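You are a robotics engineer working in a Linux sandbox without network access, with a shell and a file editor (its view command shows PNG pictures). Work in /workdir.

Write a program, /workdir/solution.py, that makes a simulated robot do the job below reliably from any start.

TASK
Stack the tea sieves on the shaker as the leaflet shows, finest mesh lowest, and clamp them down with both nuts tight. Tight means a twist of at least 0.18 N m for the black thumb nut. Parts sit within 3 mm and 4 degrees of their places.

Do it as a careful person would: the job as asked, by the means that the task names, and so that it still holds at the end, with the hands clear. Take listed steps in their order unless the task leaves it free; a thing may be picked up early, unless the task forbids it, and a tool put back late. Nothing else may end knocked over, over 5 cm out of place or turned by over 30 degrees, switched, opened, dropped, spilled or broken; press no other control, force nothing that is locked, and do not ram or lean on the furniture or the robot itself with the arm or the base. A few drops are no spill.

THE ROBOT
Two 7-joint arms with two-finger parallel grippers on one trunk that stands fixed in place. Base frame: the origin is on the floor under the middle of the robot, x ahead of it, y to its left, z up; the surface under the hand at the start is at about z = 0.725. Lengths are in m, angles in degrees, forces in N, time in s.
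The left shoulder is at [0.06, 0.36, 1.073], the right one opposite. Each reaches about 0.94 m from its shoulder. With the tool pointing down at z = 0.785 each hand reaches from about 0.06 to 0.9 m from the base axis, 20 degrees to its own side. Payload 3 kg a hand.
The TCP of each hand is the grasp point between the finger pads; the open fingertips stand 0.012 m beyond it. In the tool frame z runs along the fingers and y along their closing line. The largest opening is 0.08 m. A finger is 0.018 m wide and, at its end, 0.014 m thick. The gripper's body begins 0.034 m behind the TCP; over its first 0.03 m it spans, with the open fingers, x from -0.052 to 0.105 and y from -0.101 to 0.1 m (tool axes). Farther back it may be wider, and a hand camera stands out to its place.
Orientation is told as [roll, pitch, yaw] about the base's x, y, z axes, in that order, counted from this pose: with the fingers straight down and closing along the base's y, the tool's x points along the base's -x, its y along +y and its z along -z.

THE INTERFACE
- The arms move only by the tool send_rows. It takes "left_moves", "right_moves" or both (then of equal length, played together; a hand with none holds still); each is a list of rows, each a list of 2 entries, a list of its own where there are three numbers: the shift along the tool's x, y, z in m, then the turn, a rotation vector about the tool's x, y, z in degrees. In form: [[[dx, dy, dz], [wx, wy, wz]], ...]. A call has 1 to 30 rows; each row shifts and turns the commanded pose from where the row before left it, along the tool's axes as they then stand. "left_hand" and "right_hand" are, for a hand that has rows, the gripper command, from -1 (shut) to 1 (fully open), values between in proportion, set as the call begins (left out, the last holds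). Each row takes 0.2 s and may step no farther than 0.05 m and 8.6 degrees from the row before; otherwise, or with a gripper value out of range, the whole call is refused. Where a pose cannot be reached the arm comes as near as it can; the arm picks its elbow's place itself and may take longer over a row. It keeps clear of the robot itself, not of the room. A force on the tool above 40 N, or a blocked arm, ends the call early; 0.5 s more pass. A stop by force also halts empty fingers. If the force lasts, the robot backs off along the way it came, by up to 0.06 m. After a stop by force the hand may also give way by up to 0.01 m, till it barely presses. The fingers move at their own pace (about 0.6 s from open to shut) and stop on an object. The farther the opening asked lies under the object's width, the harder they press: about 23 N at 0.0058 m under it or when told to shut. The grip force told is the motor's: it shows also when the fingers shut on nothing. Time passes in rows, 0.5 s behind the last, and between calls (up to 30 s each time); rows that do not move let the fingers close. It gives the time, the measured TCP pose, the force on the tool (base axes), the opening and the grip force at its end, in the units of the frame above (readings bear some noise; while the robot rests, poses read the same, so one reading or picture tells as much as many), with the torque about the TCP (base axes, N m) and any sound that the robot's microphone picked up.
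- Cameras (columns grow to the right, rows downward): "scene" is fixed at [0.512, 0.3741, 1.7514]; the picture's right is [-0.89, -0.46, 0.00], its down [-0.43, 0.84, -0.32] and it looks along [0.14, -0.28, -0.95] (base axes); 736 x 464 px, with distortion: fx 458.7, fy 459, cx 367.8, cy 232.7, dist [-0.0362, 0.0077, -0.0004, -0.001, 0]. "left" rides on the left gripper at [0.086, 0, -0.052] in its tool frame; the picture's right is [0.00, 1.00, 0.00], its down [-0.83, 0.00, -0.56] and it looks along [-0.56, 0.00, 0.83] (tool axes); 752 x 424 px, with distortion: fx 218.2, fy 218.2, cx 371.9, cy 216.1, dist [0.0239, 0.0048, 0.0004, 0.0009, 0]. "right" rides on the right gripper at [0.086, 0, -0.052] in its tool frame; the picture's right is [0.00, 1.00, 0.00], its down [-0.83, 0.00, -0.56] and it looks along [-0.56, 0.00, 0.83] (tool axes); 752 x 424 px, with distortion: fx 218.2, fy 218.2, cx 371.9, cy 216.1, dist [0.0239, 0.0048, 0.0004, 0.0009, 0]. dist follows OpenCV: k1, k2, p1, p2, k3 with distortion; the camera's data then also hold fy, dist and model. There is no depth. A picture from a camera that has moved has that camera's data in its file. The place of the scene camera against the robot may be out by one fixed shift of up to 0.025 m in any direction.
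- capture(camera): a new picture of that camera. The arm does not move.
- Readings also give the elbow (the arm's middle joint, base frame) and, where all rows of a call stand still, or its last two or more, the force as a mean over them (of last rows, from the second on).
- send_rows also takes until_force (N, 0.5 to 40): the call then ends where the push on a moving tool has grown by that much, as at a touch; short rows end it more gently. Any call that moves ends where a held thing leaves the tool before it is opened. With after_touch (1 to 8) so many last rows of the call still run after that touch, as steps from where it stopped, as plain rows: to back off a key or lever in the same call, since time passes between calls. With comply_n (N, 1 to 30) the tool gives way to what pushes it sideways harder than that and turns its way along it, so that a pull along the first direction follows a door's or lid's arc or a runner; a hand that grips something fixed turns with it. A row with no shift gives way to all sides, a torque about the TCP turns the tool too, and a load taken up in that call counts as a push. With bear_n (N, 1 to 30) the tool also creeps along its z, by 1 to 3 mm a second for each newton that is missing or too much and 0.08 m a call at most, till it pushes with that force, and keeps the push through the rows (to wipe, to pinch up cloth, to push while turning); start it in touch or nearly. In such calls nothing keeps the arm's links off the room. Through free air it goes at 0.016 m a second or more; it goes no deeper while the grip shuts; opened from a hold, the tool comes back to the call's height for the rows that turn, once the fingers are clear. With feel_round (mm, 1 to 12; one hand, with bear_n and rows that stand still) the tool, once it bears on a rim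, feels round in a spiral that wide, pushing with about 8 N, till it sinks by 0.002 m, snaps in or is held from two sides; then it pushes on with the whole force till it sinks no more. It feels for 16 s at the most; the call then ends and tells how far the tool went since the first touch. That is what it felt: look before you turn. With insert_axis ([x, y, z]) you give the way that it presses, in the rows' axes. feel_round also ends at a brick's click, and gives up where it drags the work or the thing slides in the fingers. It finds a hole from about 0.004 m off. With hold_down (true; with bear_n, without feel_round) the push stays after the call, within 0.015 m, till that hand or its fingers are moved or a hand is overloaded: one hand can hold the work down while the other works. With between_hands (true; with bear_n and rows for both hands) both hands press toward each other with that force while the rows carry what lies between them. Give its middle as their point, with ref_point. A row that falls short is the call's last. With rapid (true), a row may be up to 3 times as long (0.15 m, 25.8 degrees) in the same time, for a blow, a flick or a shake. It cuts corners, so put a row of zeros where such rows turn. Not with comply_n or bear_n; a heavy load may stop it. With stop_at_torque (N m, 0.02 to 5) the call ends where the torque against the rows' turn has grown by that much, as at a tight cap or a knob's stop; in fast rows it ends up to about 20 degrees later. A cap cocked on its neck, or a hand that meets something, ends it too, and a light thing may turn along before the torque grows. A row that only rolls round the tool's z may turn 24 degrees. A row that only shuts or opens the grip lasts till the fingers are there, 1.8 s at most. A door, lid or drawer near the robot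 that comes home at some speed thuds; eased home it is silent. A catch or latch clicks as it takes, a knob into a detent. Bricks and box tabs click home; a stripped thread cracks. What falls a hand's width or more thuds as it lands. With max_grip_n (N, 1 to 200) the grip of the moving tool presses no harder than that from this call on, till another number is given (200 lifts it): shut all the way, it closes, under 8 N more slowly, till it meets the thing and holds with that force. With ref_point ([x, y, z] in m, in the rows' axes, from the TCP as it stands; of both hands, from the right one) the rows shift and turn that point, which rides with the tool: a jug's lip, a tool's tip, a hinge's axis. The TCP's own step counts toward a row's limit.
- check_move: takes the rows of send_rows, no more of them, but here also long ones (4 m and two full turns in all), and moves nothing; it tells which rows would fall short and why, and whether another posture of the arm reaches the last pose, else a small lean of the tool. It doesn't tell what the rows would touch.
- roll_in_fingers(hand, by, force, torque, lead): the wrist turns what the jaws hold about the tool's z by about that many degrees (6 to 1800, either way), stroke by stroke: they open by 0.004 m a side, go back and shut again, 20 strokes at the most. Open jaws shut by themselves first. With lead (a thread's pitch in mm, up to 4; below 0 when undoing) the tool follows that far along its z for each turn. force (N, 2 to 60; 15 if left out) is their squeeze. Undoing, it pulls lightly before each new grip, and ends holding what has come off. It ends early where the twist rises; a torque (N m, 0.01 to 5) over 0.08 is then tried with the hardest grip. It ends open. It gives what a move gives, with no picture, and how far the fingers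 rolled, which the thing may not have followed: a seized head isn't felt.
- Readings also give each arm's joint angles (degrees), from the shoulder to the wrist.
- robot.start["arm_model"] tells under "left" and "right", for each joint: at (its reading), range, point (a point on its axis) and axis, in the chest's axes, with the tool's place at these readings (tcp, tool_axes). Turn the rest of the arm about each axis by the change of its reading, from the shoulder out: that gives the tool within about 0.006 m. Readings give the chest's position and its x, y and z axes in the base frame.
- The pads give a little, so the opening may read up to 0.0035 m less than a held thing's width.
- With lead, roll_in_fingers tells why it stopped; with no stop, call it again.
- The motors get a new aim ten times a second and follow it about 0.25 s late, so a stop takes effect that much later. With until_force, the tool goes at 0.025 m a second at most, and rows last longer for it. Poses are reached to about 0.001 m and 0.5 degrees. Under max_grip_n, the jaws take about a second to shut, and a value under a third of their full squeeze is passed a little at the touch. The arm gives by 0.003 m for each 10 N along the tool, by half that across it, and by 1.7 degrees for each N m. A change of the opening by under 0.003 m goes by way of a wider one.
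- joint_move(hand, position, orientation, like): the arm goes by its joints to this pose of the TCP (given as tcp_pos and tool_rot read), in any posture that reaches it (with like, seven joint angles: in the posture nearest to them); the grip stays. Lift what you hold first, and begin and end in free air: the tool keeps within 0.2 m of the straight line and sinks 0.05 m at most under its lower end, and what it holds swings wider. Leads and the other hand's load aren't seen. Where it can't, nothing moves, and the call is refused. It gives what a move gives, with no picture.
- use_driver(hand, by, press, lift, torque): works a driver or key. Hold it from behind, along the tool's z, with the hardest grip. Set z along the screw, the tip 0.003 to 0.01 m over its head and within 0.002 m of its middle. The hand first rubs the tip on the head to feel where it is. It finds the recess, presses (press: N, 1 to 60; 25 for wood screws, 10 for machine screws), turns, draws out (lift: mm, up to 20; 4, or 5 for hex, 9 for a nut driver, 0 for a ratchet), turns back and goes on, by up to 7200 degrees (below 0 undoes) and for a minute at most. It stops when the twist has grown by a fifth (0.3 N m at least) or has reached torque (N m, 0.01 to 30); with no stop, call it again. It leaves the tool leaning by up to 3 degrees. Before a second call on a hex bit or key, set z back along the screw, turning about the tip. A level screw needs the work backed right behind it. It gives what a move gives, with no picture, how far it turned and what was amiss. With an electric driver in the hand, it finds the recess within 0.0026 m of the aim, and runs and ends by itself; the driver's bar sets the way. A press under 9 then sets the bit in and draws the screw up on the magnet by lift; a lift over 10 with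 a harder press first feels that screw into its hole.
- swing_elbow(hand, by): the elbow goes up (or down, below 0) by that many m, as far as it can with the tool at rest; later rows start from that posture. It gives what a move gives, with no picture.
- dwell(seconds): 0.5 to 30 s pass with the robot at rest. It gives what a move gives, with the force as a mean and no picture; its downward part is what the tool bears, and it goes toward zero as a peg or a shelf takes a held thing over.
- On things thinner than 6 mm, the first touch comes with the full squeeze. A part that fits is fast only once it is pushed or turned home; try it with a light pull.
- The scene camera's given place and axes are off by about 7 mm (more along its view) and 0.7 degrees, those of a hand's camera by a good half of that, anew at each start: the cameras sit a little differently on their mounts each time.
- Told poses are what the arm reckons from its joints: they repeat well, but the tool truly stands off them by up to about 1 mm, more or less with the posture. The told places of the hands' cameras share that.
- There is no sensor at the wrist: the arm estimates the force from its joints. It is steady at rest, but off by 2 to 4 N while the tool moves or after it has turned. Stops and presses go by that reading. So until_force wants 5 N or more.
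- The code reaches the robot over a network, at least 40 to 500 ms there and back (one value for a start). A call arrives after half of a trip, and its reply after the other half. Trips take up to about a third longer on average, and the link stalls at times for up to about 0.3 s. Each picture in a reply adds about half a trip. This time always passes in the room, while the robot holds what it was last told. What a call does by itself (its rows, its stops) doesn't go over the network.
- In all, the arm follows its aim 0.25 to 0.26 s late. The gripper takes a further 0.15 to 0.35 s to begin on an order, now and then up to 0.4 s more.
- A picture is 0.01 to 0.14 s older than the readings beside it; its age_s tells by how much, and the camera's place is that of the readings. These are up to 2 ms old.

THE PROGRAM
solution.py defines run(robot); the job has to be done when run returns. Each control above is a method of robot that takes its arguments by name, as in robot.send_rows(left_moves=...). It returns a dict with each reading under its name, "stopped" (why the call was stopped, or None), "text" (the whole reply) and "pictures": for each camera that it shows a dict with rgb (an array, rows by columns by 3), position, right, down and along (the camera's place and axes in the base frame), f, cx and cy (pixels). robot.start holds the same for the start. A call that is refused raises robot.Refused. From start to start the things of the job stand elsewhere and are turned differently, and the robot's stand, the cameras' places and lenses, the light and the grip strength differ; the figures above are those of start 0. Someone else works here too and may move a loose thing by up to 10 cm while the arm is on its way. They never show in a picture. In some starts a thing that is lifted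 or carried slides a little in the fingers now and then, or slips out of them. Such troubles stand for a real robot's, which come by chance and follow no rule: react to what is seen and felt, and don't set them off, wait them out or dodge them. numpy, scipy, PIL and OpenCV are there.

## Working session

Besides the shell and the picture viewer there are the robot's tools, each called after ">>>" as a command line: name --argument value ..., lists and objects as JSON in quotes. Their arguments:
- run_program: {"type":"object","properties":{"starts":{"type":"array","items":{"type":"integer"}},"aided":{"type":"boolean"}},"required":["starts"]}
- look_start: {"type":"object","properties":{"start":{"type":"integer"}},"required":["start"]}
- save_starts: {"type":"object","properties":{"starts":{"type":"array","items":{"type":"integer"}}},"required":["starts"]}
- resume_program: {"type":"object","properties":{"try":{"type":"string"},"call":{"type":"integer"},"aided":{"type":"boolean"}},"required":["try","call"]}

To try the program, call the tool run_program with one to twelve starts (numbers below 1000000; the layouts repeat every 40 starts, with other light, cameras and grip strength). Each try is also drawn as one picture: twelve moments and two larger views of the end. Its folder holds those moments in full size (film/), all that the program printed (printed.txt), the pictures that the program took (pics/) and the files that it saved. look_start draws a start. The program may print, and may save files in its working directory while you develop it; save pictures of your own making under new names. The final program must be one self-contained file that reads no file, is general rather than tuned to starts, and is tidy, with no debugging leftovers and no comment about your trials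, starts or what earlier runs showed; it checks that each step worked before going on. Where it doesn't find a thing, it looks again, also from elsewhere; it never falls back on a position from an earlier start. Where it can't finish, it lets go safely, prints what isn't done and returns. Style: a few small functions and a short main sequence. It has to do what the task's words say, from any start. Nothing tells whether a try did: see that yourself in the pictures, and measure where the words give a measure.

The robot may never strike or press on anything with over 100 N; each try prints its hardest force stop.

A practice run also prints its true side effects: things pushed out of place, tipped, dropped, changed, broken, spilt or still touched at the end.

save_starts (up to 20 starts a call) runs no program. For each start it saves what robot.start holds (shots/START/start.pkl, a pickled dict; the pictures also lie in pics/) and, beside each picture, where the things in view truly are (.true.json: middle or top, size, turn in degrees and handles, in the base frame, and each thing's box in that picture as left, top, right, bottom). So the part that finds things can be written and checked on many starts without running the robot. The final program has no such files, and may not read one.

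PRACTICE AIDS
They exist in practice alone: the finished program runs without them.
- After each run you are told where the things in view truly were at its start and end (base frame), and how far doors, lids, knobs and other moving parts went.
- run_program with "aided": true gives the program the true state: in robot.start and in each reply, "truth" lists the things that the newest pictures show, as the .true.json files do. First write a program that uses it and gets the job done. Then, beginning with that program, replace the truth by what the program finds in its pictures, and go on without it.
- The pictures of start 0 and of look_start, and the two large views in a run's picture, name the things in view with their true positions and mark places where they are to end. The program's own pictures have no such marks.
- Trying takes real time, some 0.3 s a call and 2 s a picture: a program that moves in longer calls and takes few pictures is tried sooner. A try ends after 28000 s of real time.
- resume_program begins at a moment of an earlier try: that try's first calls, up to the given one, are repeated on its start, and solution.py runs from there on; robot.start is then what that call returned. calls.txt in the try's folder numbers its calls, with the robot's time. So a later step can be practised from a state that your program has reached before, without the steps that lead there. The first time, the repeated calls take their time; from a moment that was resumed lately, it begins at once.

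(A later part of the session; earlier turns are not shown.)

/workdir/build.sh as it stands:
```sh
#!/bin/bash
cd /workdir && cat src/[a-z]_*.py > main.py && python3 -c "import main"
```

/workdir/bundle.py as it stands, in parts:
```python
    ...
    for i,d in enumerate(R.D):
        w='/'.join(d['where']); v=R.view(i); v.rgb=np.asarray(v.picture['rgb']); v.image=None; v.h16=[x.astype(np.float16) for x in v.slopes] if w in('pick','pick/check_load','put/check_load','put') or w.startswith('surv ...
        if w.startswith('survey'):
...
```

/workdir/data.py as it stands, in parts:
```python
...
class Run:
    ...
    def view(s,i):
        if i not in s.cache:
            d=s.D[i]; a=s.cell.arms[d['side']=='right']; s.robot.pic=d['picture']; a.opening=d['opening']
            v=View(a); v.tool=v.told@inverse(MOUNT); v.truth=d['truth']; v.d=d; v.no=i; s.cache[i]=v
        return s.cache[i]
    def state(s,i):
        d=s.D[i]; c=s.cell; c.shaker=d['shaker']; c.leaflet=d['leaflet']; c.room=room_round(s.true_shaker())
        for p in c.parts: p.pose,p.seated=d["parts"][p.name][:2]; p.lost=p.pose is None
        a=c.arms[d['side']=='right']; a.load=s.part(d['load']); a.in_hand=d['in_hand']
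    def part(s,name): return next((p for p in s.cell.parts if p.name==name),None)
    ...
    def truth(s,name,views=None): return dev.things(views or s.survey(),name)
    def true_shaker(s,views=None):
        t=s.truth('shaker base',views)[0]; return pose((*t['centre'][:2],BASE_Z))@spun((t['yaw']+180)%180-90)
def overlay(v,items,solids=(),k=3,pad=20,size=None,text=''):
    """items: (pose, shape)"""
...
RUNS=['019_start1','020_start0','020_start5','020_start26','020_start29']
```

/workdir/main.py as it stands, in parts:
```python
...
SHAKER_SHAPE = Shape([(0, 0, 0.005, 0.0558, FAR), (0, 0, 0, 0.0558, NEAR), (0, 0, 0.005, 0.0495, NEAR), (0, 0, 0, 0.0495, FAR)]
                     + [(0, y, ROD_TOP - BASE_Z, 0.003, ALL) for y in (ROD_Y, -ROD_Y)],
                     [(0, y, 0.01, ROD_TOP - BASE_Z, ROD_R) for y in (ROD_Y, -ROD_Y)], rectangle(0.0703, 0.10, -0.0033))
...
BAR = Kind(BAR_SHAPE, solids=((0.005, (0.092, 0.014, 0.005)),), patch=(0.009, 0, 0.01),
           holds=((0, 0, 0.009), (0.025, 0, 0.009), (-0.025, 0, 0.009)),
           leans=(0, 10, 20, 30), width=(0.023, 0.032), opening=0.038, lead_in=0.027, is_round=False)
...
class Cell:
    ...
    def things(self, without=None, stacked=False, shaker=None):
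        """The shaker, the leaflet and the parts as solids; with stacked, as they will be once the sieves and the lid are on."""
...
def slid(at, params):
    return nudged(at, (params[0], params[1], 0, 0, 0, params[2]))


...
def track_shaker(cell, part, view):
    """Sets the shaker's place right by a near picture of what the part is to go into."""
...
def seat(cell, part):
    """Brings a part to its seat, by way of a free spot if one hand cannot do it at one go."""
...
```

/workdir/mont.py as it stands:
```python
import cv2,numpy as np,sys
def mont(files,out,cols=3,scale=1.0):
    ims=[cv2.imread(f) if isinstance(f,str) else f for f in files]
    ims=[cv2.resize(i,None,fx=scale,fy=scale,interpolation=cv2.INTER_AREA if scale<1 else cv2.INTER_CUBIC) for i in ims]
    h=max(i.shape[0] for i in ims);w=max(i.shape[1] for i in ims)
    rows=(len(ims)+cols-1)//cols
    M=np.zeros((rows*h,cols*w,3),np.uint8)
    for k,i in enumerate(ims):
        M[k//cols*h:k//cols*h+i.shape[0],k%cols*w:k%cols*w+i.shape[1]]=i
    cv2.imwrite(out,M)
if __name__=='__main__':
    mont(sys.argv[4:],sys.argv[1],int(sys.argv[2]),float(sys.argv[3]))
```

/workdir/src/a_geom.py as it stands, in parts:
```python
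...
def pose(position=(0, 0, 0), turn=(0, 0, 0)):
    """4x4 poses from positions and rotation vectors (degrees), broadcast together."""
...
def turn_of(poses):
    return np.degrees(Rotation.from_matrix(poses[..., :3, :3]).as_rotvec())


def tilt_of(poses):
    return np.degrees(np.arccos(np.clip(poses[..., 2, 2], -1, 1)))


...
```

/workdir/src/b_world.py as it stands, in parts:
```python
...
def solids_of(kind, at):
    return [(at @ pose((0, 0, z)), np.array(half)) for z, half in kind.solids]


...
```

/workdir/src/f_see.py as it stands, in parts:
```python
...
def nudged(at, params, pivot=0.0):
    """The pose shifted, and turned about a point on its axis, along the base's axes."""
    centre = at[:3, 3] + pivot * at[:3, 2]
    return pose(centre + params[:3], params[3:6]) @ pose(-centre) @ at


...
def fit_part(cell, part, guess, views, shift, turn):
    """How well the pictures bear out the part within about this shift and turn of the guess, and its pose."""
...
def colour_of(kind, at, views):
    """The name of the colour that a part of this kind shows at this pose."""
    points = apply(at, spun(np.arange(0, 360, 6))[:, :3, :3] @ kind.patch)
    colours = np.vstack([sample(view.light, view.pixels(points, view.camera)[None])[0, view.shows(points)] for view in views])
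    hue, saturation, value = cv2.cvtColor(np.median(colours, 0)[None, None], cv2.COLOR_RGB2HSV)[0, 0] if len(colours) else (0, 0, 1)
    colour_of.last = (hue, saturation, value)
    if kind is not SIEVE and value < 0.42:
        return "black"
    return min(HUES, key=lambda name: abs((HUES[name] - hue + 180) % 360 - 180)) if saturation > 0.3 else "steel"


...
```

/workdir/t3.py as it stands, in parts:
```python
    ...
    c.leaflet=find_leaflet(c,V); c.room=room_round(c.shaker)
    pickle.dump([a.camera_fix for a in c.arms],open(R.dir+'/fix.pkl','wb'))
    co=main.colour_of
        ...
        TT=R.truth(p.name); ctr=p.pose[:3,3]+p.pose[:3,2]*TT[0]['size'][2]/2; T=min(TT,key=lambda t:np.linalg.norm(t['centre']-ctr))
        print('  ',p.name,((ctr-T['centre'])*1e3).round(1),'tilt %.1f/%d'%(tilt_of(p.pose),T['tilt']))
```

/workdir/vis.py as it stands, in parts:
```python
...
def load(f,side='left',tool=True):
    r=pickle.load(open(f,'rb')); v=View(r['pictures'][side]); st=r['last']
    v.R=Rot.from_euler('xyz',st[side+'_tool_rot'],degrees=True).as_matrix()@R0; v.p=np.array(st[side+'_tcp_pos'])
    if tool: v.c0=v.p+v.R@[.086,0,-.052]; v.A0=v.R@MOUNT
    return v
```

```bash
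cd /workdir; sed -i 's/if kind is not SIEVE and value < 0.42/if kind in (LID, NUT) and value < 0.48/' src/f_see.py; ./build.sh
cat > t4.py <<'E'
from data import *
import sys
np.set_printoptions(precision=1,suppress=True,linewidth=200)
rng=np.random.default_rng(0)
kinds=sys.argv[1].split(','); ims=[]; E={}
for name in sys.argv[2:] or RUNS:
    R=Run(name); c=R.cell
    for a,f in zip(c.arms,pickle.load(open(R.dir+'/fix.pkl','rb'))): a.camera_fix=f
    for i,d in enumerate(R.D):
        w='/'.join(d['where'])
        if w not in('pick','pick/check_load','put/check_load','put') or not any(k in d['now'] for k in kinds): continue
        R.state(i); v=R.view(i); part=R.part(d['now']); T=R.truth(part.name,[v]); R.cache={k:x for k,x in R.cache.items() if k<10}
        if not T: continue
        g0=v.tool@d['in_hand'] if d['load'] else part.pose; h=T[0]['size'][2]/2
        T=min(T,key=lambda t:np.linalg.norm(t['centre']-g0[:3,3])); tl=6 if w=='pick' else 3
        if np.linalg.norm(T['centre']-g0[:3,3])>.04: continue
        g=nudged(g0,np.r_[rng.normal(size=3)*(.0015,.0015,.001),rng.normal(size=2)*tl/2,rng.normal()*1],h)
        sup,P=fit_part(c,part,g,[v],.004,tl); e=(P[:3,3]+h*P[:3,2]-T['centre'])*1e3+(0,0,.9); et=e@v.tool[:3,:3]
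        yaw=(np.degrees(np.arctan2(P[1,0],P[0,0]))-T['yaw']+90)%180-90
        txt='%s %d %s %.2f'%(name[4:],i,w,sup)
        bad=sup<.45 or np.linalg.norm(e)>1.8 or abs(tilt_of(P)-T['tilt'])>2.5
        if bad:
            print('%-36s'%txt,'%-12s'%part.name,'tool err',et.round(1),'tilt %.1f/%d'%(tilt_of(P),T['tilt']),'yaw %.1f'%yaw if part.kind is BAR else '')
            ims.append(overlay(v,[(P,part.kind.shape)],solids_of(part.kind,P)+c.things(part),size=(380,280),pad=10,text=txt))
        E.setdefault((part.name.split()[-1].replace('pan','sieve'),w),[]).append(np.r_[et,sup*100,tilt_of(P)-T['tilt']])
for w,e in sorted(E.items()): print('%-32s'%str(w),len(e),np.median(e,0),np.std(e,0),np.min(e,0)[3].round())
mont(ims[:30],'v/a.png',5)
E
python3 t4.py pan,sieve,lid,bar,nut
```

```text
start1 10 pick 0.67                  right nut    tool err [ 2.2  2.  -0.4] tilt 10.1/9 
start1 11 pick/check_load 0.66       right nut    tool err [1.2 2.2 0.3] tilt 10.4/10 
start1 12 put/check_load 0.67        right nut    tool err [2.2 0.5 0. ] tilt 1.2/1 
start1 13 put 0.66                   right nut    tool err [ 2.9  1.2 -1.1] tilt 1.2/0 
start1 14 pick 0.78                  clamp bar    tool err [ 1.3 -0.6  1.2] tilt 14.1/14 yaw -0.3
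start1 16 put/check_load 0.67        clamp bar    tool err [ 0.9 -1.4  0.9] tilt 1.3/0 yaw 0.5
start1 20 pick 0.49                  pan          tool err [-3.7  1.1  2.9] tilt 2.6/0 
start1 28 pick 0.53                  green sieve  tool err [0.1 2.3 1.7] tilt 8.5/7 
start1 29 pick/check_load 0.74       green sieve  tool err [ 1.6 -0.6  1. ] tilt 7.4/7 
start1 48 pick 0.78                  clamp bar    tool err [ 0.5 -0.9 -0.1] tilt 8.6/0 yaw 0.5
start1 50 put/check_load 0.68        clamp bar    tool err [ 1.3 -1.6  0.6] tilt 1.2/0 yaw 0.4
start1 51 put 0.58                   clamp bar    tool err [ 1.2 -1.2  0.9] tilt 0.7/0 yaw 0.3
start1 52 pick 0.70                  left nut     tool err [ 2.5 -0.1 -0.6] tilt 1.4/0 
start1 53 pick/check_load 0.68       left nut     tool err [ 2.5 -0.3 -0.3] tilt 0.7/0 
start1 54 put/check_load 0.69        left nut     tool err [ 2.1 -0.7 -0.3] tilt 0.8/0 
start1 55 put 0.70                   left nut     tool err [ 2.8 -1.  -1.2] tilt 1.5/0 
start1 57 pick 0.63                  right nut    tool err [ 1.5  0.9 -0.5] tilt 2.5/0 
start0 13 put 0.55                   right nut    tool err [ 1.6 -0.7 -0.9] tilt 1.5/0 
start0 23 pick/check_load 0.48       green sieve  tool err [ 1.4  0.4 -0.4] tilt 2.9/0 
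start0 42 pick 0.70                  left nut     tool err [ 1.5  0.6 -1.4] tilt 2.2/0 
start5 10 pick 0.54                  right nut    tool err [ 1.7 -0.6 -0.9] tilt 39.5/39 
start5 11 pick/check_load 0.60       right nut    tool err [2.7 0.7 0. ] tilt 38.6/39 
start5 12 put/check_load 0.65        right nut    tool err [ 2.1 -0.4 -0.9] tilt 0.5/0 
start5 13 put 0.56                   right nut    tool err [ 1.6 -0.2 -1.4] tilt 0.9/0 
start5 38 pick 0.75                  clamp bar    tool err [ 0.6 -1.4  0.4] tilt 5.9/0 yaw 0.3
start5 41 put 0.60                   clamp bar    tool err [ 0.4 -0.9  0.5] tilt 4.9/0 yaw -0.3
start5 42 pick 0.55                  left nut     tool err [ 1.4 -1.7 -0.9] tilt 1.2/0 
start5 45 put 0.60                   left nut     tool err [ 1.6 -1.4 -1.1] tilt 1.7/0 
start5 47 pick 0.61                  right nut    tool err [ 2.1 -0.1 -1. ] tilt 1.4/0 
start5 50 put 0.72                   right nut    tool err [ 2.   0.2 -1. ] tilt 1.7/0 
start26 10 pick 0.66                 right nut    tool err [ 1.8 -0.8 -0.5] tilt 11.2/9 
start26 13 pick 0.50                 right nut    tool err [ 0.2 -0.3  5. ] tilt 6.6/180 
start29 28 pick/check_load 0.77      yellow sieve tool err [-0.9 -2.  -1. ] tilt 1.2/1 
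start29 29 put/check_load 0.70       yellow sieve tool err [-1.5 -1.6  0.1] tilt 1.8/2 
start29 43 pick 0.59                 left nut     tool err [ 0.9 -1.4 -1.7] tilt 0.9/0 
start29 44 pick/check_load 0.67      left nut     tool err [ 0.2 -1.9 -1.1] tilt 1.4/0 
start29 45 put/check_load 0.67       left nut     tool err [-0.2 -1.7 -0.5] tilt 1.4/0 
start29 46 put 0.69                  left nut     tool err [ 0.5 -1.5 -1.7] tilt 1.2/0 
('bar', 'pick')                  5 [ 0.6 -0.6  0.1 74.6  1.3] [0.5 0.7 0.5 3.9 3.4] 68.0
('bar', 'pick/check_load')       5 [ 0.3 -0.8  0.8 67.9  0.6] [0.7 0.7 0.6 6.3 0.4] 54.0
('bar', 'put')                   4 [ 0.4 -0.6  0.4 52.4  0.5] [0.8 0.6 0.3 6.2 2. ] 46.0
('bar', 'put/check_load')        5 [ 0.9 -0.9  0.6 63.1  1. ] [0.9 0.9 0.4 6.  0.3] 52.0
('lid', 'pick')                  5 [-0.5  0.3 -0.2 74.9  0.1] [0.6 0.5 0.5 3.4 0. ] 70.0
('lid', 'pick/check_load')       5 [-0.2  0.2  0.4 63.   0.8] [0.4 0.7 0.7 3.2 0.2] 55.0
('lid', 'put')                   4 [-0.3  0.3  0.4 69.1  0.2] [0.7 0.6 0.2 2.5 0.1] 66.0
('lid', 'put/check_load')        4 [-0.   0.4  0.4 56.1  0.8] [0.9 0.6 0.5 5.  0.1] 51.0
('nut', 'pick')                  13 [ 1.5 -0.1 -0.9 61.   1.2] [ 0.8  1.   1.6  5.9 46.6] 50.0
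('nut', 'pick/check_load')       11 [ 0.3  0.4 -0.4 64.1  0.7] [1.  1.1 0.4 5.4 0.7] 55.0
('nut', 'put')                   11 [ 1.6 -0.2 -1.  69.8  1.2] [1.1 1.  0.5 6.4 0.3] 55.0
('nut', 'put/check_load')        11 [ 0.4 -0.5  0.  68.6  0.3] [1.  0.9 0.5 4.  0.5] 61.0
('sieve', 'pick')                20 [ 0.2 -0.2  0.2 69.6  0.2] [1.  0.9 0.8 6.4 0.6] 49.0
('sieve', 'pick/check_load')     20 [ 0.1 -0.4  0.  69.3  0.4] [0.7 0.7 0.6 6.5 0.7] 48.0
('sieve', 'put')                 20 [ 0.1 -0.4  0.4 70.7  0.2] [0.7 0.6 0.5 3.5 0.1] 63.0
('sieve', 'put/check_load')      20 [ 0.  -0.3  0.1 69.5  0.3] [0.7 0.6 0.5 4.3 0.5] 61.0
```

View /workdir/v/a.png

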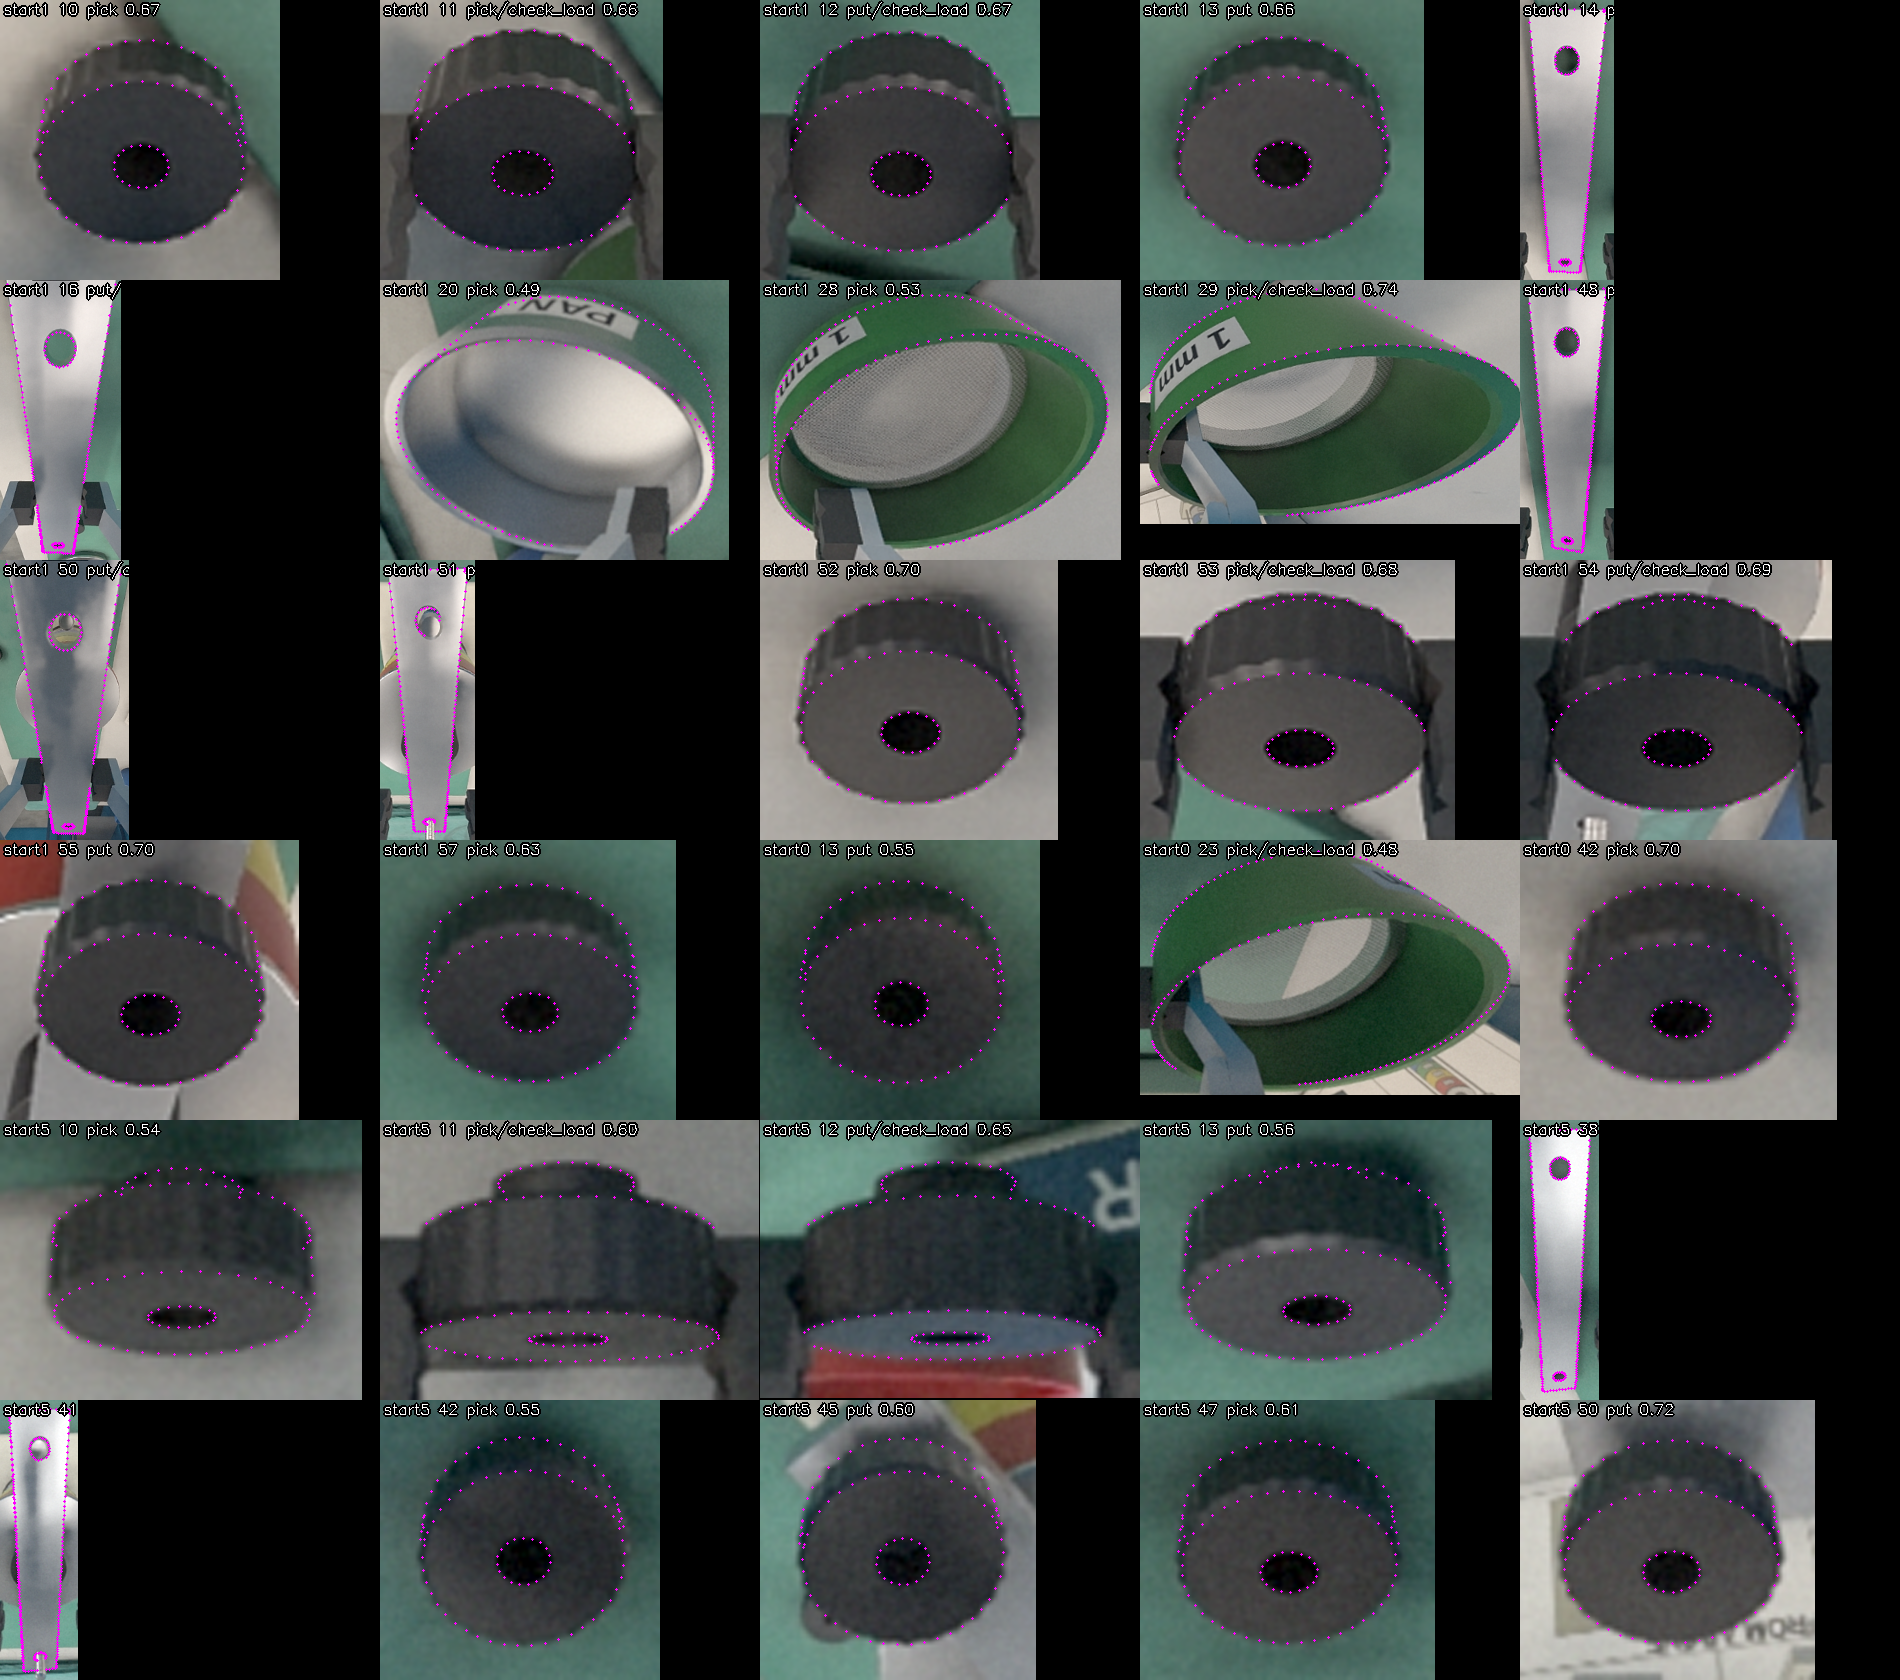

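```bash
cd /workdir; cat > t6.py <<'E'
from data import *
import sys
np.set_printoptions(precision=1,suppress=True,linewidth=200)
rng=np.random.default_rng(0); ims=[]; E={}
for name in sys.argv[1:] or RUNS:
    R=Run(name); c=R.cell; S=R.true_shaker()
    for a,f in zip(c.arms,pickle.load(open(R.dir+'/fix.pkl','rb'))): a.camera_fix=f
    for i,d in enumerate(R.D):
        w='/'.join(d['where'])
        if w not in('put/check_load','turn_nut'): continue
        R.state(i); v=R.view(i); part=R.part(d['now']); R.cache={k:x for k,x in R.cache.items() if k<10}
        if v.tool[2,3]<S[2,3]+part.seat[2,3]+.02 or np.linalg.norm(v.tool[:2,3]-S[:2,3])>.1: continue
        rel=0
        if d['load']:
            sup,part.pose=fit_part(c,part,v.tool@d['in_hand'],[v],.003,3); T=R.truth(part.name,[v]); h=T[0]['size'][2]/2
            T=min(T,key=lambda t:np.linalg.norm(t['centre']-part.pose[:3,3])); rel=(part.pose[:3,3]+h*part.pose[:3,2]-T['centre'])*1e3
        c.shaker=slid(S,rng.normal(size=3)*(.001,.001,.2)); sup=track_shaker(c,part,v); e=((c.shaker-S)@part.seat)[:3,3]*1e3
        txt='%s %d %s %.2f'%(name[4:],i,w,sup); k=part.name.split()[-1]
        if k in('bar','nut'):
            print('%-36s'%txt,'%-12s'%part.name,'shaker err',e[:2],'yaw %.2f'%turn_of(c.shaker)[2],'rel',(rel-e)[:2])
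            ims.append(overlay(v,[(c.shaker,SHAKER_SHAPE)],c.things(),size=(380,330),pad=10,text=txt))
        E.setdefault((k,w),[]).append(np.r_[e[:2],(rel-e)[:2],sup*100])
for w,e in sorted(E.items()): print('%-32s'%str(w),len(e),np.sqrt(np.mean(np.square(e),0)),np.min(e,0)[4].round())
mont(ims[:25],'v/a.png',5)
E
python3 t6.py
```

```text
start1 50 put/check_load 0.67        clamp bar    shaker err [4.4 1.1] yaw 0.26 rel [-6.   0.2]
start1 54 put/check_load 0.68        left nut     shaker err [-1.5  0.8] yaw 0.19 rel [0.4 1.2]
start1 56 turn_nut 0.70              left nut     shaker err [-0.8  0.4] yaw -0.03 rel [ 0.8 -0.4]
start1 59 put/check_load 0.73        right nut    shaker err [-0.4  1. ] yaw -0.09 rel [ 1.2 -0.2]
start1 61 turn_nut 0.73              right nut    shaker err [0.2 1.2] yaw -0.19 rel [-0.2 -1.2]
start1 62 turn_nut 0.73              right nut    shaker err [0.3 1. ] yaw -0.21 rel [-0.3 -1. ]
start1 63 turn_nut 0.69              left nut     shaker err [-1.  -0.4] yaw 0.08 rel [1.  0.4]
start1 64 turn_nut 0.71              right nut    shaker err [-0.2  0.6] yaw -0.22 rel [ 0.2 -0.6]
start0 40 put/check_load 0.62        clamp bar    shaker err [0.3 0.4] yaw 0.13 rel [ 0.  -0.5]
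start0 44 put/check_load 0.69        left nut     shaker err [0.2 0.6] yaw 0.00 rel [0.3 0.5]
start0 46 turn_nut 0.00              left nut     shaker err [1.4 1.3] yaw 0.13 rel [-1.4 -1.3]
start0 49 put/check_load 0.74        right nut    shaker err [ 0.5 -0.8] yaw -0.10 rel [-0.1 -0.1]
start0 51 turn_nut 0.67              right nut    shaker err [ 1.  -0.6] yaw 0.04 rel [-1.   0.6]
start0 52 turn_nut 0.67              right nut    shaker err [ 0.8 -0.6] yaw -0.06 rel [-0.8  0.6]
start0 53 turn_nut 0.00              left nut     shaker err [-0.  2.] yaw 0.04 rel [ 0. -2.]
start0 54 turn_nut 0.66              right nut    shaker err [ 0.7 -0.3] yaw -0.25 rel [-0.7  0.3]
start5 40 put/check_load 0.72        clamp bar    shaker err [-0.1 -0.4] yaw 0.27 rel [-0.8  1.5]
start5 44 put/check_load 0.70        left nut     shaker err [-1.2  0.7] yaw 0.01 rel [0.9 0.8]
start5 46 turn_nut 0.00              left nut     shaker err [-2.1  0.4] yaw -0.12 rel [ 2.1 -0.4]
start5 49 put/check_load 0.76        right nut    shaker err [-0.9  0.6] yaw 0.02 rel [ 0.7 -0. ]
start5 51 turn_nut 0.73              right nut    shaker err [-0.9  0.3] yaw -0.02 rel [ 0.9 -0.3]
start5 52 turn_nut 0.73              right nut    shaker err [-0.8  0.6] yaw -0.04 rel [ 0.8 -0.6]
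start5 53 turn_nut 0.00              left nut     shaker err [0.8 0.8] yaw 0.02 rel [-0.8 -0.8]
start5 54 turn_nut 0.71              right nut    shaker err [-2.   0.3] yaw -0.45 rel [ 2.  -0.3]
start29 41 put/check_load 0.61       clamp bar    shaker err [0.  1.6] yaw -0.24 rel [-0.7 -0.5]
start29 45 put/check_load 0.69       left nut     shaker err [-1.3 -1. ] yaw 0.34 rel [-0.1 -0.1]
start29 47 turn_nut 0.00             left nut     shaker err [-0.1  0.1] yaw -0.17 rel [ 0.1 -0.1]
start29 50 put/check_load 0.75       right nut    shaker err [-0.6  0.4] yaw -0.18 rel [ 0.4 -0.9]
start29 52 turn_nut 0.69             right nut    shaker err [-0.6  0.3] yaw -0.09 rel [ 0.6 -0.3]
start29 53 turn_nut 0.68             right nut    shaker err [-1.   0.8] yaw -0.03 rel [ 1.  -0.8]
start29 54 turn_nut 0.00             left nut     shaker err [-1.  -0.2] yaw 0.36 rel [1.  0.2]
start29 55 turn_nut 0.68             right nut    shaker err [-0.7  0.3] yaw -0.21 rel [ 0.7 -0.3]
('bar', 'put/check_load')        4 [ 2.2  1.   3.   0.9 65.7] 61.0
('lid', 'put/check_load')        4 [ 0.5  0.8  0.5  0.4 63.4] 61.0
('nut', 'put/check_load')        8 [ 0.9  0.8  0.6  0.6 71.9] 68.0
('nut', 'turn_nut')              20 [ 1.   0.8  1.   0.8 58.5] 0.0
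('pan', 'put/check_load')        4 [ 0.7  0.6  0.3  0.3 75.8] 73.0
('sieve', 'put/check_load')      16 [ 0.6  0.9  0.5  0.5 68.3] 58.0
```

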